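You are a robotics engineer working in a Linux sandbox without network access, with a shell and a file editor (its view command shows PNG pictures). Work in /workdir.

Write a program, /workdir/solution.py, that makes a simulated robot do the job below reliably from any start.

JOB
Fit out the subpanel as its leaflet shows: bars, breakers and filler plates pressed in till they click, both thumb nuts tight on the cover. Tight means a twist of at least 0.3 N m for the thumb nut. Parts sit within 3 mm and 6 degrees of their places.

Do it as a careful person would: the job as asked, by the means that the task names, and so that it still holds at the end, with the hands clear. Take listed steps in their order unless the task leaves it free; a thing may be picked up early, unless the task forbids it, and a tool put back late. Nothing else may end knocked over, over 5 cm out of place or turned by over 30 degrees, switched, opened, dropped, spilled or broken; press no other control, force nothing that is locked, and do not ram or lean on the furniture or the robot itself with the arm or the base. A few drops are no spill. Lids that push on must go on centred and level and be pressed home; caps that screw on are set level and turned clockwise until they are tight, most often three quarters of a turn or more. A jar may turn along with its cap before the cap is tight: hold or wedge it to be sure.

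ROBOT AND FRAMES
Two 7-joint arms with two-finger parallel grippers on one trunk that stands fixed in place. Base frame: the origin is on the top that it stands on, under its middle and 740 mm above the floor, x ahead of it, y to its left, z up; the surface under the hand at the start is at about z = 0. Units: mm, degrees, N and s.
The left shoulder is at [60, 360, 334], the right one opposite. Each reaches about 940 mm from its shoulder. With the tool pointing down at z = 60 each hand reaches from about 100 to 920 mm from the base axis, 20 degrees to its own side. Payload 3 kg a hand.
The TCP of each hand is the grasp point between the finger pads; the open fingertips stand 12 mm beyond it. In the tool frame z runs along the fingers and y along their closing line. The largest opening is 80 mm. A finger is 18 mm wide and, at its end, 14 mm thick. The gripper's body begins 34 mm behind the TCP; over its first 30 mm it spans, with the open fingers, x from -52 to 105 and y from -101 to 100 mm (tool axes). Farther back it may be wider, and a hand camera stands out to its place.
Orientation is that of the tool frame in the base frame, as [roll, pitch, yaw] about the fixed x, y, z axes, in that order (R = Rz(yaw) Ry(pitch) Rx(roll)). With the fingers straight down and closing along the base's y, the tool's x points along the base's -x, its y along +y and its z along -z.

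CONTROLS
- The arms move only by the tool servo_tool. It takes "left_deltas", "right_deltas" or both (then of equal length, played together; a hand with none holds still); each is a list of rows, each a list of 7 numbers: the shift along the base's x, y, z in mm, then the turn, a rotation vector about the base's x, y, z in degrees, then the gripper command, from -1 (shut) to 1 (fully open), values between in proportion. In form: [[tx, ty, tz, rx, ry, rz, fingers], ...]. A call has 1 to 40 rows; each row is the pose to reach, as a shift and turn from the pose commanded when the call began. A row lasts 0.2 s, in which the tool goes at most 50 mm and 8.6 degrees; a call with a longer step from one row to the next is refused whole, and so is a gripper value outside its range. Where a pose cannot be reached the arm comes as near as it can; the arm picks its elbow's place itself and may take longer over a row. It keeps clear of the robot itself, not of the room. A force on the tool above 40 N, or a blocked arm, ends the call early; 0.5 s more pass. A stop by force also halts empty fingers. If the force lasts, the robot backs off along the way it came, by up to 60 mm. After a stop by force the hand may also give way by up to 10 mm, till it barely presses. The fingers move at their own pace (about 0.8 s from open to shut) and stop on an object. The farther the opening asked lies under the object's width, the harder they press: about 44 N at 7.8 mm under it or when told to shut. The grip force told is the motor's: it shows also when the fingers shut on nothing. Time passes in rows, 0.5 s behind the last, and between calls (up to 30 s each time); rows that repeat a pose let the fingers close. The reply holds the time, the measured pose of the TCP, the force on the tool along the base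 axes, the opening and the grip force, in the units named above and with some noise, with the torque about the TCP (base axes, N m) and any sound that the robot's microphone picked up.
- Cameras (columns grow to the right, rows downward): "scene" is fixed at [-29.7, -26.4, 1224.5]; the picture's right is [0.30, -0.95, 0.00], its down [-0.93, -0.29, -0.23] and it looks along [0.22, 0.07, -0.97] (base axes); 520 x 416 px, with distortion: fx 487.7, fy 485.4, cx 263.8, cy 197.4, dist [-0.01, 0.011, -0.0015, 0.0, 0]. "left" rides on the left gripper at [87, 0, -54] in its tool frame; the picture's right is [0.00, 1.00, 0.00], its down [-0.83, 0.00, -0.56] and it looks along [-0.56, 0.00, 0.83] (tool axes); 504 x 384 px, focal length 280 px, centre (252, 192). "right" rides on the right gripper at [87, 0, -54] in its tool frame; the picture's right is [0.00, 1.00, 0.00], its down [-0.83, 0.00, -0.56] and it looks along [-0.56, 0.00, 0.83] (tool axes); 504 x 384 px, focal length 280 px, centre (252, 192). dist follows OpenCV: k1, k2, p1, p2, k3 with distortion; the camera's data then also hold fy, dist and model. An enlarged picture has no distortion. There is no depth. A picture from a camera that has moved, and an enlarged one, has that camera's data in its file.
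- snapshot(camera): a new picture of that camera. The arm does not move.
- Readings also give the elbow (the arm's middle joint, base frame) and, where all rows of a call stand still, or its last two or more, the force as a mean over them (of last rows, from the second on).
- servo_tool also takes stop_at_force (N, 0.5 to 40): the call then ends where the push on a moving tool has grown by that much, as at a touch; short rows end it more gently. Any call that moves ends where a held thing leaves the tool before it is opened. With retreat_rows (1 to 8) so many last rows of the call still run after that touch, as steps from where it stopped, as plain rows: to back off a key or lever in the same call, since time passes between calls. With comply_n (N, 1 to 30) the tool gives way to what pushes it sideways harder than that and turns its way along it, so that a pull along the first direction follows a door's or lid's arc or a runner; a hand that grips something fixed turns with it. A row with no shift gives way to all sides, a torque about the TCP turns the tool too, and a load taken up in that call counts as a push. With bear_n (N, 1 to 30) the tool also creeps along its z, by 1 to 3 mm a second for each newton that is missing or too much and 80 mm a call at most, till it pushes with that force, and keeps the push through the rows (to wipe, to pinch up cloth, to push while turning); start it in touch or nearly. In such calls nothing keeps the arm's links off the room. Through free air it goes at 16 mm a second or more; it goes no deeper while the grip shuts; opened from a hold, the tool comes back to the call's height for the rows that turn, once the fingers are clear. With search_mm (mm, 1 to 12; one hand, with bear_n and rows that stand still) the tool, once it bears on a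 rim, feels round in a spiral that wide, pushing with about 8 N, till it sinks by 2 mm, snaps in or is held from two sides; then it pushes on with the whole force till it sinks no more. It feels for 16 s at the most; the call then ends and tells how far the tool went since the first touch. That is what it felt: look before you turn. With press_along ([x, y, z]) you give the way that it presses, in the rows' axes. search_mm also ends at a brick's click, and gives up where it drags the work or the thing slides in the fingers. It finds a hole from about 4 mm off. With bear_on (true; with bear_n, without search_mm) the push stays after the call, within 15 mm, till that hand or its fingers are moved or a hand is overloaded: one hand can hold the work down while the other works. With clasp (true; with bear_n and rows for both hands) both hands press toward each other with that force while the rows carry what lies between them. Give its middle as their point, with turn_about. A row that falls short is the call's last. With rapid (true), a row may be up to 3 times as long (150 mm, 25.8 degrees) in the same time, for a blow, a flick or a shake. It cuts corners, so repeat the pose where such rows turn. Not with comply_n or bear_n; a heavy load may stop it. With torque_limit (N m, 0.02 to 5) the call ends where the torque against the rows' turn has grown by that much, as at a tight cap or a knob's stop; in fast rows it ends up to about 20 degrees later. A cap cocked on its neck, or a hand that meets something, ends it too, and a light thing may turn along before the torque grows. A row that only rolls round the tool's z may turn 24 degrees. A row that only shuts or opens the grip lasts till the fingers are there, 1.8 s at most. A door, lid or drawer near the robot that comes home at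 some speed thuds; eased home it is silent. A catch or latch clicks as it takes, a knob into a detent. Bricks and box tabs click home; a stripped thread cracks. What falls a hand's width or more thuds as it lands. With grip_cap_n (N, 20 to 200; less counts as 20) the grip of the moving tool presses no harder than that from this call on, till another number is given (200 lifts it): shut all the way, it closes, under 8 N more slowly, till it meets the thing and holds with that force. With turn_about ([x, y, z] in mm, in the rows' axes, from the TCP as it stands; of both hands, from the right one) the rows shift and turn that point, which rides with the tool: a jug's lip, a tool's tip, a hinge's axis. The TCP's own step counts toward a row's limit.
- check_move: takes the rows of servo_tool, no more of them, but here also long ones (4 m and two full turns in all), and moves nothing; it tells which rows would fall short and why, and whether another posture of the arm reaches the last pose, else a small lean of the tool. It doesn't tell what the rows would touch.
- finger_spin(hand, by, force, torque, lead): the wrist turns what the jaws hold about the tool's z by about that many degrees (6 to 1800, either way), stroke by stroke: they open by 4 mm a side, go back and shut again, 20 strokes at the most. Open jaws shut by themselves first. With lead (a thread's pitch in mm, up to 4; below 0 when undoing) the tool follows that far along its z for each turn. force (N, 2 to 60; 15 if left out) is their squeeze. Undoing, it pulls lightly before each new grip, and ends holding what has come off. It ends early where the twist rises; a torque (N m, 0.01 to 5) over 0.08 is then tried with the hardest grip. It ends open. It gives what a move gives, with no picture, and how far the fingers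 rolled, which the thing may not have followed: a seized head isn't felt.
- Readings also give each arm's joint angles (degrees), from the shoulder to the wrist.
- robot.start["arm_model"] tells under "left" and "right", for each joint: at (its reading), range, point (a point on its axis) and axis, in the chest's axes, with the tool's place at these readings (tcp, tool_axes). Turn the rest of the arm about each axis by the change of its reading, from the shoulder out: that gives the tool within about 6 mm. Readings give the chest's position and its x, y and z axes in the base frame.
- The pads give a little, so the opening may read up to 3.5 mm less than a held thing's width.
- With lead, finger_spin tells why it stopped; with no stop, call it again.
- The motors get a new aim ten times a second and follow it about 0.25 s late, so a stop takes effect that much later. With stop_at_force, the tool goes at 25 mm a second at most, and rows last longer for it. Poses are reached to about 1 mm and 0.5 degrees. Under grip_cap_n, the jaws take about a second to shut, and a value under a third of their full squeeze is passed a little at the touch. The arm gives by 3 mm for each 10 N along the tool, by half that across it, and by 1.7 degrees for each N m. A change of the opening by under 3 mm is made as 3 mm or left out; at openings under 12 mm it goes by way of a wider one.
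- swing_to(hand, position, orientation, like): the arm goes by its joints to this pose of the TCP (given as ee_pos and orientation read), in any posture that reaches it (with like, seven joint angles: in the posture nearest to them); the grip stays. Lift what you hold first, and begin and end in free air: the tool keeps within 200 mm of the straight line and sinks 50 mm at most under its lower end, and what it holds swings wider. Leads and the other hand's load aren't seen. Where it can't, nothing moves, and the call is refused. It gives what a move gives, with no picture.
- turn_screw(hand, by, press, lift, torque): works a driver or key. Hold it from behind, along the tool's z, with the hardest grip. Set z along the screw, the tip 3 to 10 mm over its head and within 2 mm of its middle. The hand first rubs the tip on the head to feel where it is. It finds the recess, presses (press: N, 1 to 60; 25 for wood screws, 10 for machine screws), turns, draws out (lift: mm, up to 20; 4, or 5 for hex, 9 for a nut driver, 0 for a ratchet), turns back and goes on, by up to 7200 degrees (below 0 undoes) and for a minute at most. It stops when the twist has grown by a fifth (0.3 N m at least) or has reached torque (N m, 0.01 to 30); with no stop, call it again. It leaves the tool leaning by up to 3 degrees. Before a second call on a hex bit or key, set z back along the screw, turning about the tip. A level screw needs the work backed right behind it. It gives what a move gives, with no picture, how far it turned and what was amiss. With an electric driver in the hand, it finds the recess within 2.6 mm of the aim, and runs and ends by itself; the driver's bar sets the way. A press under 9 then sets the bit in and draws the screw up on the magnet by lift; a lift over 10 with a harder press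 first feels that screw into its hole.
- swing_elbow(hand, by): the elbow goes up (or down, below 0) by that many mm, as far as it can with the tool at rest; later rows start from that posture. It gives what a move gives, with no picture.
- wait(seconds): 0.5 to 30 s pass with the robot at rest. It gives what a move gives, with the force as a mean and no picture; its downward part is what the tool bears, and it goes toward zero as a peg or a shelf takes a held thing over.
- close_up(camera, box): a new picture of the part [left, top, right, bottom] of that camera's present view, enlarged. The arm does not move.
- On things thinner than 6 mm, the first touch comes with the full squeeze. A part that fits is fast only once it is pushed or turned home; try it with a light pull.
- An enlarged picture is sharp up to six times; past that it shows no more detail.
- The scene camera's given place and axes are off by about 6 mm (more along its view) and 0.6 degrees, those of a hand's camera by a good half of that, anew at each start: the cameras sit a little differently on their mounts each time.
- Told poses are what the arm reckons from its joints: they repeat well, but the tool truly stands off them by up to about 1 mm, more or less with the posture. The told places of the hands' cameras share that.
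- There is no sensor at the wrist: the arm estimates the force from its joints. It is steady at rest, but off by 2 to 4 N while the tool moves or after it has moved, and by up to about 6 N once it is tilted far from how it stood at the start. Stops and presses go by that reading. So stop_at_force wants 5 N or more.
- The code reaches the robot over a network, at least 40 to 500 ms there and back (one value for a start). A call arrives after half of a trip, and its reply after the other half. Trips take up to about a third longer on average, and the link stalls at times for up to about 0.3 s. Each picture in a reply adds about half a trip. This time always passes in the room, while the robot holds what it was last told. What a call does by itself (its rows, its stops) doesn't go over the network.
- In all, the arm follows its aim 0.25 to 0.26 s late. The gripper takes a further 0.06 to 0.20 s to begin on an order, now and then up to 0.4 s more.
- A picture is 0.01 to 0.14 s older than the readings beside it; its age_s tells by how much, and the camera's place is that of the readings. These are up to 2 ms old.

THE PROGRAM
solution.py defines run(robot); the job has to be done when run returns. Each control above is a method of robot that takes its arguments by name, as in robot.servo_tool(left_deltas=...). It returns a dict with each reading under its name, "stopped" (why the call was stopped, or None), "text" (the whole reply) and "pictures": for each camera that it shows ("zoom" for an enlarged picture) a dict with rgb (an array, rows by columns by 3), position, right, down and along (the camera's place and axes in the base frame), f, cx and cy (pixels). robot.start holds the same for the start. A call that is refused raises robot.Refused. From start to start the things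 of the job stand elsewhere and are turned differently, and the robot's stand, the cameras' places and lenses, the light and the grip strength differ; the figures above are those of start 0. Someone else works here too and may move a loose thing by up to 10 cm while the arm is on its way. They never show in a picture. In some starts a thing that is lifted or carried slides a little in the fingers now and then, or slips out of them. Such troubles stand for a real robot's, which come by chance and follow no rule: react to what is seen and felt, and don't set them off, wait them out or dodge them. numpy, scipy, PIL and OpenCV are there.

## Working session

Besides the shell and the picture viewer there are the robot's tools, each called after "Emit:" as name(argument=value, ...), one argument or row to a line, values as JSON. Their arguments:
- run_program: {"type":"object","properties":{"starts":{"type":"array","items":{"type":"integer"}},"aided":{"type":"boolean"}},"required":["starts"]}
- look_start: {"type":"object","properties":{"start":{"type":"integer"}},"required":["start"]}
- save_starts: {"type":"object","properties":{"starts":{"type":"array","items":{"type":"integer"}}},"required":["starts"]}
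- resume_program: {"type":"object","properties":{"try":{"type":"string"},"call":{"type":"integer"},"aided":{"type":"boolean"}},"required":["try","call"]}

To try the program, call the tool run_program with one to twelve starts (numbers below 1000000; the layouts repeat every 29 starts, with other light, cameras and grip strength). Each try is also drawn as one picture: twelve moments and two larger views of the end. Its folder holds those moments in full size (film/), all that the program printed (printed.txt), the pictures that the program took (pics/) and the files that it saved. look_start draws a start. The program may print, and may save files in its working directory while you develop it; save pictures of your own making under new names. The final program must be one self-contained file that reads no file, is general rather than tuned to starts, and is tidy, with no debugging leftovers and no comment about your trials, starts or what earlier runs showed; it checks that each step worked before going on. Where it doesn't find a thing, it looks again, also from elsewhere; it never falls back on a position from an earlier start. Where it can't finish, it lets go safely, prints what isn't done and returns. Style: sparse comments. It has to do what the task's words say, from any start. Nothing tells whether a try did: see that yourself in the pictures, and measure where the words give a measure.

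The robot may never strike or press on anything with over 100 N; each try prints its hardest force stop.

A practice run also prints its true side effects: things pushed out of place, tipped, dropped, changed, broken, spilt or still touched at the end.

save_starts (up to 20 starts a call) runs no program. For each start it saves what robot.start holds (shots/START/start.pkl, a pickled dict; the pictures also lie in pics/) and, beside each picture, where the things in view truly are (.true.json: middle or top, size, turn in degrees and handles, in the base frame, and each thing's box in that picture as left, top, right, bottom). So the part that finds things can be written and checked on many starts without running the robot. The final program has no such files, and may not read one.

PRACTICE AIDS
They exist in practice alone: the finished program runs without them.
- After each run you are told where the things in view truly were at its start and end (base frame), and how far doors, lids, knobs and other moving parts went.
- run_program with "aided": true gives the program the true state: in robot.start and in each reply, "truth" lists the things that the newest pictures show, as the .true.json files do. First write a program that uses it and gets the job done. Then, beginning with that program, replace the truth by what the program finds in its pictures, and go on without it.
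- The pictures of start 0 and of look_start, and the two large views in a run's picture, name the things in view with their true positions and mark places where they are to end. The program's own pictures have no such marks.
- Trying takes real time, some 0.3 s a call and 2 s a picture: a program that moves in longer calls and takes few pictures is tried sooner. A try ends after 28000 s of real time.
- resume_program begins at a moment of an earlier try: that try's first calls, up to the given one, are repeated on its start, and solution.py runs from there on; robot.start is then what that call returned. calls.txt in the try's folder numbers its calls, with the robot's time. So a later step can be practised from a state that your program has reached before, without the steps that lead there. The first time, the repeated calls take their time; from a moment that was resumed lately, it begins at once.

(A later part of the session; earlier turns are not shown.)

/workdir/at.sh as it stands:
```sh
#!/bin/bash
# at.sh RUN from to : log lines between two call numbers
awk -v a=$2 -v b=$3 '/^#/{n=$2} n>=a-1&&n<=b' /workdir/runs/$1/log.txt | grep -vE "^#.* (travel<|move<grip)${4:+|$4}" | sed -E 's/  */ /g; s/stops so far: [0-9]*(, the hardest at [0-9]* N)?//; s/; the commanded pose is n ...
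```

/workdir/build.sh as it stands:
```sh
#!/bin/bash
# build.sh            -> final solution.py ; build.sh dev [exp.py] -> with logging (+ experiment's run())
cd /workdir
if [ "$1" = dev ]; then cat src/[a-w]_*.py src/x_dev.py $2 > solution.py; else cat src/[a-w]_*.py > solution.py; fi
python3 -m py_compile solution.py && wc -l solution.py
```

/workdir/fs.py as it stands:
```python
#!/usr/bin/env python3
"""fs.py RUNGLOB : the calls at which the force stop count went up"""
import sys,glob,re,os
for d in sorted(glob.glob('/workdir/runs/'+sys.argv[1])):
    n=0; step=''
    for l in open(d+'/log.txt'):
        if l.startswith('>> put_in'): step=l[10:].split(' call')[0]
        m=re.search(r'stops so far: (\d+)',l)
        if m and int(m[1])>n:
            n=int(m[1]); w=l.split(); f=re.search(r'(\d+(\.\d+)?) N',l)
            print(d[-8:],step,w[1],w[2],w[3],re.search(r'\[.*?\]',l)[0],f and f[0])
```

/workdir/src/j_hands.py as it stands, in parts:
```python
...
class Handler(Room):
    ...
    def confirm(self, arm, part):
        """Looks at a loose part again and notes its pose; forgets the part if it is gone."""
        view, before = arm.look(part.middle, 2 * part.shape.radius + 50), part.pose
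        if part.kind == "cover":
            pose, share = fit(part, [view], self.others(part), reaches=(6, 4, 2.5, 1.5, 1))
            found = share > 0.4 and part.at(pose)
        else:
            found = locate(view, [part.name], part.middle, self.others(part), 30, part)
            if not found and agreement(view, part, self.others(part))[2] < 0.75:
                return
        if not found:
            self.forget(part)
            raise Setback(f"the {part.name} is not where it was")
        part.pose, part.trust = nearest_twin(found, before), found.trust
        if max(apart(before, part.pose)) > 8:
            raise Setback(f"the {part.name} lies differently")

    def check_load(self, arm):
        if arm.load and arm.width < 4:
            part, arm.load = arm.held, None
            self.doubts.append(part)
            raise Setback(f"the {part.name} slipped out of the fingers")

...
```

Emit:
run_program(
  starts=[148,155,160,162,164,165,166,167,169,170,172,145],
  aided=true,
)

```text
start 148: the program ran to its end; ended at 2383 s after 1150 calls; force stops 0; side effects: none; picture: runs/038_start148/film.png
truly, at the start (base frame, mm): subpanel cover middle [304.0, 543.0, 31.0], turned 170.0 degrees; white neutral bar middle [452.0, 200.0, 7.0], turned 94.0 degrees; green ground bar middle [502.0, -4.0, 7.0], turned 108.0 degrees; white main breaker middle [642.0, 25.0, 25.0], turned 12.0 degrees; red breaker middle [244.0, -226.0, 12.0], turned 11.0 degrees; blue breaker middle [364.0, -98.0, 12.0], turned -118.0 degrees; yellow breaker middle [365.0, -3.0, 12.0], turned 126.0 degrees; red breaker middle [346.0, -213.0, 12.0], turned 116.0 degrees; blue breaker middle [263.0, -355.0, 12.0], turned -134.0 degrees; filler plate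 middle [573.0, -223.0, 11.0], turned -27.0 degrees; thumb nut middle [472.0, 372.0, 9.0], turned -177.0 degrees; thumb nut middle [441.0, 305.0, 9.0], turned 35.0 degrees; subpanel leaflet middle [618.0, 308.0, 133.0], turned -89.0 degrees; cover rest middle [334.0, 505.0, 9.0], turned -87.0 degrees
truly, at the end (base frame, mm): subpanel cover middle [325.0, 199.0, 75.0], turned -90.0 degrees; white main breaker middle [353.0, 302.0, 51.0], turned -90.0 degrees; red breaker middle [353.0, 162.0, 51.0], turned -90.0 degrees; blue breaker middle [353.0, 238.0, 51.0], turned -90.0 degrees; blue breaker middle [353.0, 213.0, 51.0], turned -90.0 degrees; yellow breaker middle [353.0, 187.0, 51.0], turned -90.0 degrees; red breaker middle [353.0, 264.0, 51.0], turned -90.0 degrees; blue breaker middle [353.0, 136.0, 51.0], turned -90.0 degrees; filler plate middle [352.0, 84.0, 69.0], turned 90.0 degrees; filler plate middle [352.0, 110.0, 69.0], turned 90.0 degrees; thumb nut middle [305.0, 49.0, 74.0], turned -118.0 degrees; thumb nut middle [305.0, 351.0, 74.0], turned -116.0 degrees
The subpanel is fitted out.

start 155: the program ran to its end; ended at 2282 s after 1056 calls; force stops 0; side effects: none; picture: runs/038_start155/film.png
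truly, at the start (base frame, mm): subpanel cover middle [294.0, 409.0, 25.0], turned 106.0 degrees; white neutral bar middle [495.0, 93.0, 7.0], turned 86.0 degrees; green ground bar middle [303.0, -322.0, 7.0], turned -116.0 degrees; white main breaker middle [101.0, -215.0, 25.0], turned -13.0 degrees; red breaker middle [204.0, -345.0, 12.0], turned -73.0 degrees; blue breaker middle [162.0, -489.0, 12.0], turned -86.0 degrees; blue breaker middle [506.0, -205.0, 12.0], turned -89.0 degrees; yellow breaker middle [396.0, -374.0, 12.0], turned -154.0 degrees; red breaker middle [459.0, -491.0, 12.0], turned 129.0 degrees; blue breaker middle [616.0, -239.0, 12.0], turned 102.0 degrees; filler plate middle [180.0, -91.0, 11.0], turned -80.0 degrees; filler plate middle [396.0, -266.0, 11.0], turned -139.0 degrees; thumb nut middle [437.0, 180.0, 9.0], turned -30.0 degrees; thumb nut middle [458.0, -53.0, 9.0], turned 178.0 degrees; subpanel leaflet middle [653.0, 77.0, 133.0], turned -84.0 degrees; cover rest middle [324.0, 310.0, 9.0], turned -92.0 degrees
truly, at the end (base frame, mm): subpanel cover middle [326.0, -1.0, 75.0], turned -90.0 degrees; white main breaker middle [353.0, 102.0, 51.0], turned -90.0 degrees; red breaker middle [353.0, -38.0, 51.0], turned -90.0 degrees; blue breaker middle [353.0, 13.0, 51.0], turned -90.0 degrees; blue breaker middle [353.0, 38.0, 51.0], turned -90.0 degrees; yellow breaker middle [353.0, -13.0, 51.0], turned -90.0 degrees; red breaker middle [353.0, 63.0, 51.0], turned -90.0 degrees; blue breaker middle [353.0, -63.0, 51.0], turned -90.0 degrees; filler plate middle [354.0, -116.0, 69.0], turned -90.0 degrees; filler plate middle [354.0, -90.0, 69.0], turned -90.0 degrees; thumb nut middle [305.0, 151.0, 74.0], turned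 30.0 degrees; thumb nut middle [305.0, -151.0, 74.0], turned -157.0 degrees
The subpanel is fitted out.

start 160: the program ran to its end; ended at 1736 s after 889 calls; force stops 0; side effects: none; picture: runs/038_start160/film.png
truly, at the start (base frame, mm): subpanel cover middle [344.0, 629.0, 23.0], turned 88.0 degrees; white neutral bar middle [470.0, -3.0, 7.0], turned -4.0 degrees; green ground bar middle [475.0, -55.0, 7.0], turned 177.0 degrees; white main breaker middle [154.0, -203.0, 25.0], turned 35.0 degrees; red breaker middle [314.0, -161.0, 12.0], turned -68.0 degrees; blue breaker middle [293.0, -325.0, 12.0], turned -22.0 degrees; blue breaker middle [181.0, -100.0, 12.0], turned 109.0 degrees; yellow breaker middle [463.0, -270.0, 12.0], turned 108.0 degrees; red breaker middle [161.0, 66.0, 12.0], turned 113.0 degrees; blue breaker middle [338.0, -42.0, 12.0], turned -64.0 degrees; filler plate middle [491.0, -144.0, 11.0], turned -18.0 degrees; filler plate middle [420.0, -152.0, 11.0], turned -153.0 degrees; thumb nut middle [503.0, 302.0, 9.0], turned 83.0 degrees; thumb nut middle [506.0, 170.0, 9.0], turned 161.0 degrees; subpanel leaflet middle [661.0, 329.0, 133.0], turned -89.0 degrees; cover rest middle [365.0, 531.0, 9.0], turned -77.0 degrees
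truly, at the end (base frame, mm): subpanel cover middle [325.0, 199.0, 75.0], turned -90.0 degrees; green ground bar middle [273.0, 134.0, 42.0], turned 90.0 degrees; white main breaker middle [353.0, 302.0, 51.0], turned -90.0 degrees; red breaker middle [353.0, 263.0, 51.0], turned -90.0 degrees; blue breaker middle [353.0, 238.0, 51.0], turned -90.0 degrees; blue breaker middle [353.0, 136.0, 51.0], turned -90.0 degrees; yellow breaker middle [353.0, 187.0, 51.0], turned -90.0 degrees; red breaker middle [353.0, 162.0, 51.0], turned -90.0 degrees; blue breaker middle [353.0, 213.0, 51.0], turned -90.0 degrees; filler plate middle [353.0, 110.0, 69.0], turned 90.0 degrees; filler plate middle [353.0, 85.0, 69.0], turned -90.0 degrees; thumb nut middle [305.0, 49.0, 74.0], turned -139.0 degrees; thumb nut middle [305.0, 351.0, 74.0], turned -178.0 degrees; cover rest middle [365.0, 531.0, 9.0], turned -77.0 degrees
The subpanel is fitted out.

start 162: the program ran to its end; ended at 2243 s after 1008 calls; force stops 0; side effects: none; picture: runs/038_start162/film.png
truly, at the start (base frame, mm): subpanel cover middle [344.0, 430.0, 23.0], turned 116.0 degrees; white neutral bar middle [518.0, 55.0, 12.0], turned -71.0 degrees; green ground bar middle [455.0, 1.0, 7.0], turned -89.0 degrees; white main breaker middle [378.0, -413.0, 25.0], turned 139.0 degrees; blue breaker middle [484.0, -204.0, 12.0], turned -124.0 degrees; blue breaker middle [526.0, -325.0, 12.0], turned 92.0 degrees; yellow breaker middle [227.0, -485.0, 12.0], turned 109.0 degrees; red breaker middle [216.0, -363.0, 12.0], turned 15.0 degrees; blue breaker middle [132.0, -210.0, 12.0], turned -72.0 degrees; filler plate middle [253.0, -231.0, 11.0], turned 34.0 degrees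; filler plate middle [369.0, -316.0, 11.0], turned 102.0 degrees; thumb nut middle [455.0, 182.0, 9.0], turned 73.0 degrees; thumb nut middle [455.0, -106.0, 9.0], turned -154.0 degrees; subpanel leaflet middle [664.0, 40.0, 133.0], turned -90.0 degrees; manifold leaflet middle [886.0, 30.0, 133.0], turned 90.0 degrees
truly, at the end (base frame, mm): subpanel cover middle [324.0, 0.0, 75.0], turned -90.0 degrees; white main breaker middle [353.0, 102.0, 51.0], turned -90.0 degrees; red breaker middle [353.0, -38.0, 51.0], turned -90.0 degrees; blue breaker middle [353.0, 13.0, 51.0], turned -90.0 degrees; blue breaker middle [353.0, 38.0, 51.0], turned -90.0 degrees; yellow breaker middle [353.0, -13.0, 51.0], turned -90.0 degrees; red breaker middle [353.0, 63.0, 51.0], turned -90.0 degrees; blue breaker middle [353.0, -64.0, 51.0], turned -90.0 degrees; filler plate middle [353.0, -114.0, 69.0], turned 90.0 degrees; filler plate middle [353.0, -89.0, 69.0], turned 90.0 degrees; thumb nut middle [305.0, 151.0, 74.0], turned 137.0 degrees; thumb nut middle [305.0, -151.0, 74.0], turned -127.0 degrees
The subpanel is fitted out.

start 164: the program ran to its end; ended at 2427 s after 1177 calls; force stops 2, the hardest at 40 N; side effects: none; picture: runs/038_start164/film.png
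truly, at the start (base frame, mm): subpanel cover middle [396.0, 526.0, 26.0], turned -87.0 degrees; white neutral bar middle [485.0, 241.0, 7.0], turned 83.0 degrees; green ground bar middle [425.0, 3.0, 7.0], turned -103.0 degrees; white main breaker middle [216.0, -202.0, 25.0], turned 120.0 degrees; red breaker middle [459.0, -265.0, 12.0], turned 152.0 degrees; blue breaker middle [512.0, -144.0, 12.0], turned -172.0 degrees; blue breaker middle [275.0, -392.0, 12.0], turned -174.0 degrees; yellow breaker middle [340.0, -279.0, 12.0], turned -98.0 degrees; red breaker middle [443.0, -136.0, 12.0], turned 10.0 degrees; blue breaker middle [227.0, -96.0, 35.0], turned -69.0 degrees; filler plate middle [86.0, -84.0, 11.0], turned 84.0 degrees; filler plate middle [54.0, -193.0, 11.0], turned -157.0 degrees; thumb nut middle [417.0, 128.0, 9.0], turned 85.0 degrees; thumb nut middle [416.0, 290.0, 9.0], turned -63.0 degrees; subpanel leaflet middle [614.0, 140.0, 133.0], turned -90.0 degrees; cover rest middle [347.0, 445.0, 9.0], turned -85.0 degrees
truly, at the end (base frame, mm): subpanel cover middle [276.0, 99.0, 75.0], turned -90.0 degrees; white main breaker middle [303.0, 202.0, 51.0], turned -90.0 degrees; red breaker middle [303.0, 163.0, 51.0], turned -90.0 degrees; blue breaker middle [303.0, 113.0, 51.0], turned -90.0 degrees; blue breaker middle [303.0, 36.0, 51.0], turned -90.0 degrees; yellow breaker middle [303.0, 87.0, 51.0], turned -90.0 degrees; red breaker middle [303.0, 62.0, 51.0], turned -90.0 degrees; blue breaker middle [303.0, 138.0, 51.0], turned -90.0 degrees; filler plate middle [304.0, 10.0, 69.0], turned -90.0 degrees; filler plate middle [304.0, -16.0, 69.0], turned -90.0 degrees; thumb nut middle [255.0, -51.0, 74.0], turned 30.0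 degrees; thumb nut middle [255.0, 251.0, 74.0], turned 26.0 degrees
The subpanel is fitted out.

start 165: the program ran to its end; ended at 2120 s after 961 calls; force stops 1, the hardest at 40 N; side effects: none; picture: runs/038_start165/film.png
truly, at the start (base frame, mm): subpanel cover middle [326.0, 632.0, 23.0], turned 75.0 degrees; white neutral bar middle [523.0, 100.0, 7.0], turned -82.0 degrees; green ground bar middle [552.0, -24.0, 7.0], turned 147.0 degrees; white main breaker middle [82.0, 150.0, 25.0], turned -100.0 degrees; red breaker middle [137.0, -3.0, 12.0], turned 111.0 degrees; blue breaker middle [476.0, -239.0, 12.0], turned 62.0 degrees; blue breaker middle [446.0, -68.0, 12.0], turned 110.0 degrees; yellow breaker middle [353.0, -168.0, 12.0], turned -159.0 degrees; red breaker middle [296.0, -52.0, 12.0], turned 59.0 degrees; blue breaker middle [249.0, -249.0, 12.0], turned 122.0 degrees; filler plate middle [190.0, 201.0, 11.0], turned 4.0 degrees; filler plate middle [134.0, -170.0, 11.0], turned -95.0 degrees; thumb nut middle [462.0, 198.0, 9.0], turned -165.0 degrees; thumb nut middle [510.0, 322.0, 9.0], turned 57.0 degrees; cover rest middle [318.0, 555.0, 9.0], turned -88.0 degrees; subpanel leaflet middle [664.0, 240.0, 133.0], turned -90.0 degrees
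truly, at the end (base frame, mm): subpanel cover middle [325.0, 199.0, 75.0], turned -90.0 degrees; white neutral bar middle [273.0, 266.0, 42.0], turned -90.0 degrees; green ground bar middle [273.0, 134.0, 42.0], turned -90.0 degrees; white main breaker middle [353.0, 302.0, 51.0], turned -90.0 degrees; red breaker middle [353.0, 162.0, 51.0], turned -90.0 degrees; blue breaker middle [353.0, 238.0, 51.0], turned -90.0 degrees; blue breaker middle [353.0, 136.0, 51.0], turned -90.0 degrees; yellow breaker middle [353.0, 187.0, 51.0], turned -90.0 degrees; red breaker middle [353.0, 264.0, 51.0], turned -90.0 degrees; blue breaker middle [353.0, 213.0, 51.0], turned -90.0 degrees; filler plate middle [353.0, 84.0, 69.0], turned 90.0 degrees; filler plate middle [353.0, 110.0, 69.0], turned -90.0 degrees; thumb nut middle [305.0, 49.0, 74.0], turned -174.0 degrees; thumb nut middle [305.0, 351.0, 74.0], turned 116.0 degrees; cover rest middle [318.0, 555.0, 9.0], turned -88.0 degrees
The subpanel is fitted out.

start 166: the program ran to its end; ended at 2403 s after 1117 calls; force stops 0; side effects: none; picture: runs/038_start166/film.png
truly, at the start (base frame, mm): subpanel cover middle [321.0, 522.0, 30.0], turned 15.0 degrees; white neutral bar middle [539.0, 244.0, 12.0], turned -87.0 degrees; green ground bar middle [466.0, 45.0, 7.0], turned -100.0 degrees; white main breaker middle [312.0, -33.0, 25.0], turned 3.0 degrees; red breaker middle [623.0, -61.0, 12.0], turned 100.0 degrees; blue breaker middle [376.0, -186.0, 12.0], turned 34.0 degrees; blue breaker middle [558.0, -190.0, 12.0], turned 81.0 degrees; red breaker middle [480.0, -85.0, 12.0], turned -163.0 degrees; blue breaker middle [414.0, -318.0, 12.0], turned 1.0 degrees; filler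 plate middle [257.0, -323.0, 11.0], turned -31.0 degrees; thumb nut middle [523.0, 74.0, 9.0], turned 110.0 degrees; thumb nut middle [446.0, 218.0, 9.0], turned 137.0 degrees; subpanel leaflet middle [667.0, 315.0, 133.0], turned -91.0 degrees; cover rest middle [416.0, 525.0, 9.0], turned -88.0 degrees
truly, at the end (base frame, mm): subpanel cover middle [325.0, 198.0, 75.0], turned -90.0 degrees; white neutral bar middle [273.0, 266.0, 42.0], turned -90.0 degrees; white main breaker middle [353.0, 302.0, 51.0], turned -90.0 degrees; red breaker middle [353.0, 162.0, 51.0], turned -90.0 degrees; blue breaker middle [353.0, 213.0, 51.0], turned -90.0 degrees; blue breaker middle [353.0, 137.0, 51.0], turned -90.0 degrees; yellow breaker middle [353.0, 187.0, 51.0], turned -90.0 degrees; red breaker middle [353.0, 263.0, 51.0], turned -90.0 degrees; blue breaker middle [353.0, 238.0, 51.0], turned -90.0 degrees; filler plate middle [353.0, 84.0, 69.0], turned 90.0 degrees; filler plate middle [353.0, 110.0, 69.0], turned 90.0 degrees; thumb nut middle [305.0, 351.0, 74.0], turned -35.0 degrees; thumb nut middle [305.0, 49.0, 74.0], turned 76.0 degrees
The subpanel is fitted out.

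start 167: the program ran to its end; ended at 2689 s after 1189 calls; force stops 1, the hardest at 40 N; side effects: none; picture: runs/038_start167/film.png
truly, at the start (base frame, mm): subpanel cover middle [387.0, 629.0, 31.0], turned 7.0 degrees; white neutral bar middle [494.0, 175.0, 7.0], turned -90.0 degrees; green ground bar middle [501.0, 6.0, 7.0], turned 157.0 degrees; white main breaker middle [182.0, -17.0, 25.0], turned 79.0 degrees; red breaker middle [499.0, -213.0, 12.0], turned -167.0 degrees; blue breaker middle [355.0, -91.0, 12.0], turned 112.0 degrees; blue breaker middle [347.0, -229.0, 12.0], turned 163.0 degrees; yellow breaker middle [128.0, -218.0, 12.0], turned 16.0 degrees; red breaker middle [390.0, -24.0, 12.0], turned -145.0 degrees; blue breaker middle [193.0, -124.0, 12.0], turned 104.0 degrees; filler plate middle [624.0, -95.0, 11.0], turned -43.0 degrees; filler plate middle [144.0, 128.0, 11.0], turned 16.0 degrees; thumb nut middle [445.0, 412.0, 9.0], turned 23.0 degrees; thumb nut middle [528.0, 372.0, 9.0], turned -65.0 degrees; subpanel leaflet middle [671.0, 252.0, 133.0], turned -91.0 degrees; cover rest middle [363.0, 545.0, 9.0], turned -93.0 degrees
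truly, at the end (base frame, mm): subpanel cover middle [326.0, 199.0, 75.0], turned -90.0 degrees; white main breaker middle [353.0, 302.0, 51.0], turned -90.0 degrees; red breaker middle [353.0, 263.0, 51.0], turned -90.0 degrees; blue breaker middle [353.0, 136.0, 51.0], turned -90.0 degrees; blue breaker middle [353.0, 213.0, 51.0], turned -90.0 degrees; yellow breaker middle [353.0, 187.0, 51.0], turned -90.0 degrees; red breaker middle [353.0, 162.0, 51.0], turned -90.0 degrees; blue breaker middle [353.0, 238.0, 51.0], turned -90.0 degrees; filler plate middle [354.0, 110.0, 69.0], turned 90.0 degrees; filler plate middle [354.0, 84.0, 69.0], turned -90.0 degrees; thumb nut middle [305.0, 351.0, 74.0], turned 140.0 degrees; thumb nut middle [305.0, 49.0, 74.0], turned 91.0 degrees; cover rest middle [363.0, 545.0, 9.0], turned -93.0 degrees
The subpanel is fitted out.

start 169: the program ran to its end; ended at 2243 s after 1093 calls; force stops 1, the hardest at 44 N; side effects: none; picture: runs/038_start169/film.png
truly, at the start (base frame, mm): subpanel cover middle [354.0, 585.0, 31.0], turned 13.0 degrees; white neutral bar middle [517.0, 203.0, 7.0], turned 83.0 degrees; green ground bar middle [451.0, 46.0, 7.0], turned 52.0 degrees; white main breaker middle [362.0, -67.0, 25.0], turned -141.0 degrees; red breaker middle [517.0, -148.0, 12.0], turned -155.0 degrees; blue breaker middle [543.0, -37.0, 12.0], turned -114.0 degrees; blue breaker middle [248.0, -105.0, 12.0], turned 98.0 degrees; yellow breaker middle [104.0, -226.0, 12.0], turned 144.0 degrees; red breaker middle [413.0, -216.0, 12.0], turned -56.0 degrees; blue breaker middle [297.0, -215.0, 12.0], turned -133.0 degrees; filler plate middle [230.0, -308.0, 11.0], turned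 58.0 degrees; filler plate middle [139.0, 59.0, 11.0], turned 18.0 degrees; thumb nut middle [528.0, 315.0, 9.0], turned -118.0 degrees; thumb nut middle [204.0, 228.0, 9.0], turned 122.0 degrees; cover rest middle [392.0, 520.0, 9.0], turned -109.0 degrees; subpanel leaflet middle [664.0, 240.0, 133.0], turned -90.0 degrees
truly, at the end (base frame, mm): subpanel cover middle [324.0, 199.0, 75.0], turned -90.0 degrees; white main breaker middle [353.0, 302.0, 51.0], turned -90.0 degrees; red breaker middle [353.0, 162.0, 51.0], turned -90.0 degrees; blue breaker middle [353.0, 213.0, 51.0], turned -90.0 degrees; blue breaker middle [353.0, 238.0, 51.0], turned -90.0 degrees; yellow breaker middle [353.0, 187.0, 51.0], turned -90.0 degrees; red breaker middle [353.0, 263.0, 51.0], turned -90.0 degrees; blue breaker middle [353.0, 136.0, 51.0], turned -90.0 degrees; filler plate middle [352.0, 85.0, 69.0], turned 90.0 degrees; filler plate middle [352.0, 110.0, 69.0], turned 90.0 degrees; thumb nut middle [305.0, 351.0, 74.0], turned 127.0 degrees; thumb nut middle [305.0, 49.0, 74.0], turned 178.0 degrees
The subpanel is fitted out.

start 170: the program ran to its end; ended at 1897 s after 964 calls; force stops 0; side effects: none; picture: runs/038_start170/film.png
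truly, at the start (base frame, mm): subpanel cover middle [335.0, 601.0, 29.0], turned -74.0 degrees; white neutral bar middle [432.0, 237.0, 8.0], turned -96.0 degrees; green ground bar middle [654.0, -57.0, 7.0], turned 108.0 degrees; white main breaker middle [308.0, -20.0, 35.0], turned -82.0 degrees; red breaker middle [479.0, -267.0, 12.0], turned -16.0 degrees; blue breaker middle [146.0, 130.0, 12.0], turned -179.0 degrees; blue breaker middle [415.0, -57.0, 12.0], turned -10.0 degrees; yellow breaker middle [459.0, -149.0, 12.0], turned 26.0 degrees; red breaker middle [182.0, -30.0, 12.0], turned 104.0 degrees; blue breaker middle [358.0, -195.0, 12.0], turned 93.0 degrees; filler plate middle [122.0, -220.0, 11.0], turned 101.0 degrees; thumb nut middle [509.0, 148.0, 9.0], turned 148.0 degrees; thumb nut middle [492.0, 215.0, 9.0], turned 172.0 degrees; subpanel leaflet middle [673.0, 240.0, 133.0], turned -89.0 degrees; cover rest middle [341.0, 532.0, 9.0], turned -99.0 degrees; manifold leaflet middle [886.0, 230.0, 133.0], turned 90.0 degrees
truly, at the end (base frame, mm): subpanel cover middle [325.0, 199.0, 75.0], turned -90.0 degrees; white neutral bar middle [273.0, 266.0, 42.0], turned -90.0 degrees; white main breaker middle [353.0, 302.0, 51.0], turned -90.0 degrees; red breaker middle [353.0, 264.0, 51.0], turned -90.0 degrees; blue breaker middle [353.0, 137.0, 51.0], turned -90.0 degrees; blue breaker middle [353.0, 213.0, 51.0], turned -90.0 degrees; yellow breaker middle [353.0, 187.0, 51.0], turned -90.0 degrees; red breaker middle [353.0, 162.0, 51.0], turned -90.0 degrees; blue breaker middle [353.0, 238.0, 51.0], turned -90.0 degrees; filler plate middle [353.0, 85.0, 69.0], turned 90.0 degrees; filler plate middle [353.0, 110.0, 69.0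], turned 90.0 degrees; thumb nut middle [305.0, 49.0, 74.0], turned -74.0 degrees; thumb nut middle [305.0, 351.0, 74.0], turned -132.0 degrees; cover rest middle [341.0, 532.0, 9.0], turned -99.0 degrees
The subpanel is fitted out.

start 172: the program ran to its end; ended at 1869 s after 898 calls; force stops 0; side effects: none; picture: runs/038_start172/film.png
truly, at the start (base frame, mm): subpanel cover middle [309.0, 583.0, 26.0], turned 129.0 degrees; white neutral bar middle [487.0, 193.0, 7.0], turned -119.0 degrees; green ground bar middle [512.0, 73.0, 7.0], turned 98.0 degrees; white main breaker middle [106.0, 66.0, 25.0], turned 98.0 degrees; blue breaker middle [580.0, -122.0, 12.0], turned -150.0 degrees; blue breaker middle [481.0, -211.0, 12.0], turned -166.0 degrees; yellow breaker middle [285.0, -97.0, 12.0], turned -27.0 degrees; red breaker middle [439.0, 44.0, 35.0], turned 170.0 degrees; blue breaker middle [237.0, -263.0, 12.0], turned 110.0 degrees; filler plate middle [373.0, -190.0, 11.0], turned -53.0 degrees; filler plate middle [456.0, -112.0, 11.0], turned -50.0 degrees; thumb nut middle [476.0, 323.0, 9.0], turned 55.0 degrees; thumb nut middle [529.0, 323.0, 9.0], turned -14.0 degrees; subpanel leaflet middle [664.0, 240.0, 133.0], turned -90.0 degrees; cover rest middle [377.0, 508.0, 9.0], turned -96.0 degrees; manifold leaflet middle [886.0, 230.0, 133.0], turned 90.0 degrees
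truly, at the end (base frame, mm): subpanel cover middle [325.0, 199.0, 75.0], turned -90.0 degrees; white neutral bar middle [273.0, 266.0, 42.0], turned 89.0 degrees; green ground bar middle [273.0, 134.0, 42.0], turned -90.0 degrees; white main breaker middle [353.0, 302.0, 51.0], turned -90.0 degrees; red breaker middle [353.0, 162.0, 51.0], turned -90.0 degrees; blue breaker middle [353.0, 213.0, 51.0], turned -90.0 degrees; blue breaker middle [353.0, 137.0, 51.0], turned -90.0 degrees; yellow breaker middle [353.0, 187.0, 51.0], turned -90.0 degrees; red breaker middle [353.0, 264.0, 51.0], turned -90.0 degrees; blue breaker middle [353.0, 238.0, 51.0], turned -90.0 degrees; filler plate middle [353.0, 84.0, 69.0], turned -90.0 degrees; filler plate middle [353.0, 110.0, 69.0], turned 90.0 degrees; thumb nut middle [305.0, 351.0, 74.0], turned 143.0 degrees; thumb nut middle [305.0, 49.0, 74.0], turned -109.0 degrees
The subpanel is fitted out.

start 145: the program ran to its end; ended at 1771 s after 900 calls; force stops 0; side effects: none; picture: runs/038_start145/film.png
truly, at the start (base frame, mm): subpanel cover middle [277.0, 601.0, 22.0], turned -58.0 degrees; white neutral bar middle [461.0, -9.0, 7.0], turned 71.0 degrees; green ground bar middle [247.0, -35.0, 7.0], turned 33.0 degrees; white main breaker middle [454.0, -308.0, 25.0], turned 40.0 degrees; blue breaker middle [145.0, 169.0, 35.0], turned 157.0 degrees; blue breaker middle [316.0, -134.0, 12.0], turned 99.0 degrees; yellow breaker middle [564.0, 4.0, 12.0], turned 96.0 degrees; red breaker middle [565.0, -130.0, 12.0], turned -36.0 degrees; filler plate middle [458.0, -213.0, 11.0], turned 49.0 degrees; filler plate middle [271.0, -222.0, 11.0], turned -73.0 degrees;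 thumb nut middle [216.0, 134.0, 9.0], turned -91.0 degrees; thumb nut middle [460.0, 166.0, 9.0], turned 9.0 degrees; subpanel leaflet middle [652.0, 275.0, 133.0], turned -91.0 degrees; cover rest middle [310.0, 520.0, 9.0], turned -70.0 degrees
truly, at the end (base frame, mm): subpanel cover middle [325.0, 199.0, 75.0], turned -90.0 degrees; white neutral bar middle [273.0, 266.0, 42.0], turned 89.0 degrees; green ground bar middle [273.0, 134.0, 42.0], turned 90.0 degrees; white main breaker middle [353.0, 302.0, 51.0], turned -90.0 degrees; red breaker middle [353.0, 162.0, 51.0], turned -90.0 degrees; blue breaker middle [353.0, 238.0, 51.0], turned -90.0 degrees; blue breaker middle [353.0, 213.0, 51.0], turned -90.0 degrees; yellow breaker middle [353.0, 187.0, 51.0], turned -90.0 degrees; red breaker middle [353.0, 263.0, 51.0], turned -90.0 degrees; blue breaker middle [353.0, 136.0, 51.0], turned -90.0 degrees; filler plate middle [354.0, 110.0, 69.0], turned 90.0 degrees; filler plate middle [354.0, 84.0, 69.0], turned -90.0 degrees; thumb nut middle [305.0, 49.0, 74.0], turned 42.0 degrees; thumb nut middle [305.0, 351.0, 74.0], turned -175.0 degrees
The subpanel is fitted out.
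```

```bash
cd /workdir; ./fs.py '038*' | cut -c1-260; W=900 ./sm.py '038*' | sed 's/slipped out of the fingers/slip/g; s/the right arm did not get through: stopp/Rstop/g; s/lies differently/diff/g; s/ :: The subpanel is fitted out.//' | cut -c1-900
```

```text
start164 white bar 193 l move<drag<g [468.3  86.5  28.3] 40 N
start164 white bar 224 l move<drag<g [462.9 206.1  28.3] 40 N
start165 filler plate 955 r move<bear<lower [353.2  84.9  85.3] 40 N
start167 thumb nut 979 l move<drag<g [487.5 384.4  38. ] 40 N
start169 white bar 162 l move<drag<g [512.  205.6  30.3] 44 N
038_start145 t=1771 ........ | WB145 phs | GB193 phs | MB238 pdps | RB285 pdps | BB333 ps | BB358 pdps | YB406 pdpdps | RB476 pdpdps | BB544 pdpdps | C622 ps | TN655 pdps | TN752 pdps | FP844 ps | FP868 ps END cpu 250.87 calls 900
038_start148 t=2383 ........ | WB143 G <177 diff> phs | GB219 p <235 slip> .phs | MB287 pdpdps | RB358 pdpdps | BB437 pdps | BB492 pdpd <540 slip> .pdps | YB591 Gpdpdps | RB681 pdps | BB727 pdpdps | C802 ps | TN830 pdps | TN926 ps <942 the left arm did not get through: stoppe> <942 slip> .pdps | FP1045 ps | FP1070 G <1075 swing_to was refused: it found no way t> Gp <1092 swing_to was refused: it found no way t> pdps END cpu 340.79 calls 1142
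038_start155 t=2282 ........ | WB167 G <198 diff> phs | GB240 phs | MB282 pdpdps | RB355 pdpdps | BB425 pdps | BB470 p <480 was missed> .pdps | YB535 pdpdps | RB605 pdpdpdps | BB705 pdpdps | C776 ps | TN804 ps | TN881 pdps | FP977 ps | FP1005 pdps END cpu 307.33 calls 1056
038_start160 t=1736 ........ | WB147 phs | GB194 phs | MB240 pdp <281 was missed> .ps | RB311 pdps | BB367 pdps | BB414 pdps | YB470 pdps | RB516 pdpdps | BB585 pdpdps | C661 ps | TN688 ps | TN760 ps | FP834 ps | FP860 ps END cpu 235.94 calls 889
038_start162 t=2243 ........ | WB164 p.ps | GB206 Gphs | MB264 pdpdps | RB335 pdps | BB384 pdps | BB431 pdpdps | YB499 pdpdps | RB567 pdpdps | BB643 pdpdpdps | C737 ps | TN761 ps | TN837 pdps | FP928 ps | FP956 pdps END cpu 307.24 calls 1008
038_start164 t=2427 ........ | WB170 G [40N@193] <196 diff> G <213 diff> G <227 diff> G <242 diff> G <255 diff> p.phs | GB314 G <333 diff> p.phs | MB394 pdpdps | RB472 pdps | BB518 pdps | BB569 pdpdps | YB642 pdpdps | RB714 pdpdps | BB789 pdpdps | C865 ps | TN890 ps | TN963 p <978 was missed> .pdps | FP1076 pdps | FP1126 Gps END cpu 391.56 calls 1177
038_start165 t=2120 ........ | WB144 p.phs <203 did not click> s | GB216 phs | MB263 pdpdps | RB336 pdpdps | BB413 pdps | BB460 pdps | YB509 pdps | RB565 pdpdps | BB633 pdps | C681 ps | TN707 pdps | TN808 pdps | FP906 ps | FP932 ps [40N@955] END cpu 276.04 calls 961
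038_start166 t=2403 .............. 
    AUDIT BAD white bar [531.82 243.99   7.41] 7.18 102.0 0 0.76
    | WB183 G <197 diff> p <202 diff> p..p <233 is not where it was> .....................ps | GB382 phs | MB427 pdps | RB474 pdp <508 slip> .ps | BB535 pdps | BB583 pdps | YB631 pdps | RB678 pdpd <713 Rstop> <713 slip> .pdps | BB763 pdps | C810 ps | TN836 ps | TN909 pdps | FP1014 pdps | FP1066 Gps END cpu 381.75 calls 1117
038_start167 t=2689 ........ | WB145 G <162 diff> p.phs | GB222 phs | MB270 pdpdps | RB341 pdpdps | BB418 pdps | BB467 pdps | YB521 pdpdps | RB600 pdp <638 slip> .pdps <681 Rstop> <681 slip> .pdps | BB736 p <752 slip> .pdpdps | C825 ps | TN852 p <865 slip> .pdps | TN965 G [40N@979] <982 diff> pdphs | FP1091 ps | FP1117 p <1129 slip> .pd <1154 the right arm did not get through: stop> <1154 slip> .ps END cpu 333.45 calls 1189
038_start169 t=2243 ........ | WB151 G [44N@162] G <190 diff> phs <223 has slid in the fingers> d <226 Rstop> <226 slip> .ps | GB253 G <265 was missed> .phs | MB317 pdps | RB374 pdps | BB421 pdps | BB468 pdps | YB524 p <539 slip> .Gp <576 slip> .pdps | RB628 pdps | BB683 pdpdps | C761 ps | TN787 p <792 diff> pdps | TN892 Gps | FP979 pdps | FP1035 pdps END cpu 357.63 calls 1093
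038_start170 t=1897 ........ 
    AUDIT BAD white bar [430.87 236.65   7.41] 1.18 102.0 94 0.74
    | WB149 Gp.p <194 was missed> .phs | GB243 phs | MB289 ps | RB315 pdps | BB362 pdps | BB410 pdpdps | YB480 pdps | RB526 pdpdps | BB603 pdpdps | C674 ps | TN702 ps | TN783 ps | FP856 pdps | FP906 pdps END cpu 279.44 calls 964
038_start172 t=1869 ........ | WB147 p <157 was missed> .p.phs | GB219 G <240 diff> phs | MB281 pdpdps | RB350 ps | BB373 pdps | BB422 pdps | YB477 pdps | RB532 pdpdps | BB616 pdps | C662 ps | TN688 ps | TN762 ps | FP838 ps | FP866 ps END cpu 251.02 calls 898
```

```bash
cd /workdir && ./build.sh && python3 -c "import solution" && cp solution.py bak/final039.py; ./at.sh 038_start166 183 382 | grep -a "locate\|>>\|SETBACK\|tumbled" | grep -a "bar\|SETBACK" | cut -c1-170
```

```text
2039 solution.py
 locate 4.5s ['main breaker', 'white bar'] [531.82 248.26 15. ] -> white bar [531.82 243.99 7.41] z [0.98 0.06 -0.21] x [-0.06 1. 0. ] 0.76
>> put_in white bar call 183 t 305.3
>> drag white bar [531.82 243.99 7.41] left 0.19 [-36. 36.] 24.0 50.0 [0. 18.91 7.5 ] [-0. -1. 0.]
 locate 4.1s ['white bar'] [531.82 243.99 7.41] -> white bar [531.39 243.35 7.41] z [0.98 0.06 -0.21] x [-0.06 1. 0. ] 0.7
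 locate 3.4s ['white bar'] [495.87 280.18 7.43] -> white bar [510.38 285.32 7.41] z [-0.94 -0.28 -0.21] x [0.29 -0.96 -0. ] 0.53
SETBACK 197 the white bar lies differently
>> pick white bar [510.38 285.32 7.41] left 17.91 37.78 [20. -6.6 12. ] [0. 1. 0.]
 locate 3.7s ['white bar'] [510.38 285.32 7.41] -> white bar [507.68 284.27 12. ] z [0. 0. 1.] x [-0.3 0.95 -0. ] 0.8
SETBACK 202 the white bar lies differently
>> pick white bar [507.68 284.27 12. ] right 10.67 28.54 [0. 0. 14.] [0. 0. -1.]
 locate 3.6s ['white bar'] [507.68 284.27 12. ] -> white bar [507.38 283.21 12. ] z [0. 0. 1.] x [-0.32 0.95 -0. ] 0.5
>> take_stock [507.5 283.8] ['white bar']
>> take_stock [617.5 283.8] ['white bar']
 locate 3.0s ['main breaker', 'white bar'] [505.58 292.43 15. ] -> white bar [506.84 284.78 12. ] z [0. 0. 1.] x [-0.76 0.65 -0. ] 0.51
>> pick white bar [506.84 284.78 12. ] right 5.4 16 [12. 0. 15.92] [0.26 -0. -0.97]
 locate 1.2s ['white bar'] [506.84 284.78 12. ] -> None
SETBACK 233 the white bar is not where it was
>> take_stock [506.84 284.78] ['white bar']
>> take_stock [616.84 284.78] ['white bar']
 locate 2.3s ['main breaker', 'white bar'] [507.14 292.2 15. ] -> None
>> take_stock [506.84 394.78] ['white bar']
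 locate 1.5s ['main breaker', 'white bar'] [508.65 292.2 15. ] -> None
>> take_stock [396.84 284.78] ['white bar']
 locate 4.2s ['green bar'] [466.5 45.62 7.41] -> green bar [466.71 45.87 7.41] z [-0.96 0.17 -0.21] x [-0.17 -0.98 -0. ] 0.56
>> take_stock [506.84 174.78] ['white bar']
 locate 3.5s ['green bar'] [466.71 45.87 7.41] -> green bar [466.77 45.6 7.41] z [-0.96 0.17 -0.21] x [-0.18 -0.98 -0. ] 0.79
 locate 3.4s ['main breaker', 'white bar'] [502.48 292.06 15. ] -> None
 tumbled 5.2s white bar [437.5 502.69 39.07] z [-0.31 0.88 0.35] x [0.89 0.4 -0.23] 0.09
 tumbled 8.2s white bar [441.18 517.43 14.97] z [-0.27 0.9 -0.34] x [-0.91 -0.35 -0.23] 0.0
>> take_stock [466.45 303.48] ['white bar']
 locate 1.5s ['main breaker', 'white bar'] [507.17 293.61 15. ] -> None
>> take_stock [166.45 303.48] ['white bar']
>> take_stock [166.45 33.48] ['white bar']
>> take_stock [466.45 33.48] ['white bar']
 locate 3.7s ['green bar'] [466.77 45.6 7.41] -> green bar [465.61 44.63 7.41] z [-0.96 0.17 -0.21] x [-0.18 -0.98 -0. ] 0.8
>> take_stock [486.45 -226.52] ['white bar']
 locate 3.9s ['green bar'] [465.61 44.63 7.41] -> green bar [465.38 44.84 7.41] z [-0.96 0.17 -0.21] x [-0.17 -0.98 0. ] 0.64
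 locate 2.1s ['main breaker', 'white bar'] [625.66 -215.84 15. ] -> None
>> take_stock [166.45 -226.52] ['white bar']
>> take_stock [166.45 -476.52] ['white bar']
>> take_stock [486.45 -476.52] ['white bar']
>> take_stock [326.45 -586.52] ['white bar']
>> take_stock [326.45 -346.52] ['white bar']
>> take_stock [46.45 -176.52] ['white bar']
>> take_stock [326.45 -96.52] ['white bar']
>> take_stock [626.45 -326.52] ['white bar']
 locate 2.0s ['main breaker', 'white bar'] [630.99 -215.83 15. ] -> None
>> take_stock [346.45 173.48] ['white bar']
 locate 5.7s ['green bar'] [465.38 44.84 7.41] -> green bar [466.91 45.93 7.41] z [-0.96 0.17 -0.21] x [-0.18 -0.98 -0. ] 0.56
>> take_stock [46.45 123.48] ['white bar']
>> take_stock [546.45 493.48] ['white bar']
 locate 3.9s ['main breaker', 'white bar'] [510.18 292.37 15. ] -> white bar [507.24 284.26 12. ] z [0. -0. 1.] x [-0.76 0.65 0. ] 0.72
>> pick white bar [507.24 284.26 12. ] right 5.54 16 [0. 0. 14.] [-0. -0. -1.]
 locate 2.3s ['white bar'] [507.24 284.26 12. ] -> white bar [506.43 283.89 12. ] z [0. 0. 1.] x [-0.76 0.65 0. ] 0.56
>> seat white bar right 3.23 [0. -1. 0.]
>> put_in green bar call 382 t 729.8
>> pick green bar [466.91 45.93 7.41] left 10.59 24 [38. 9.49 12. ] [-0.5 -0.87 -0. ]
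```

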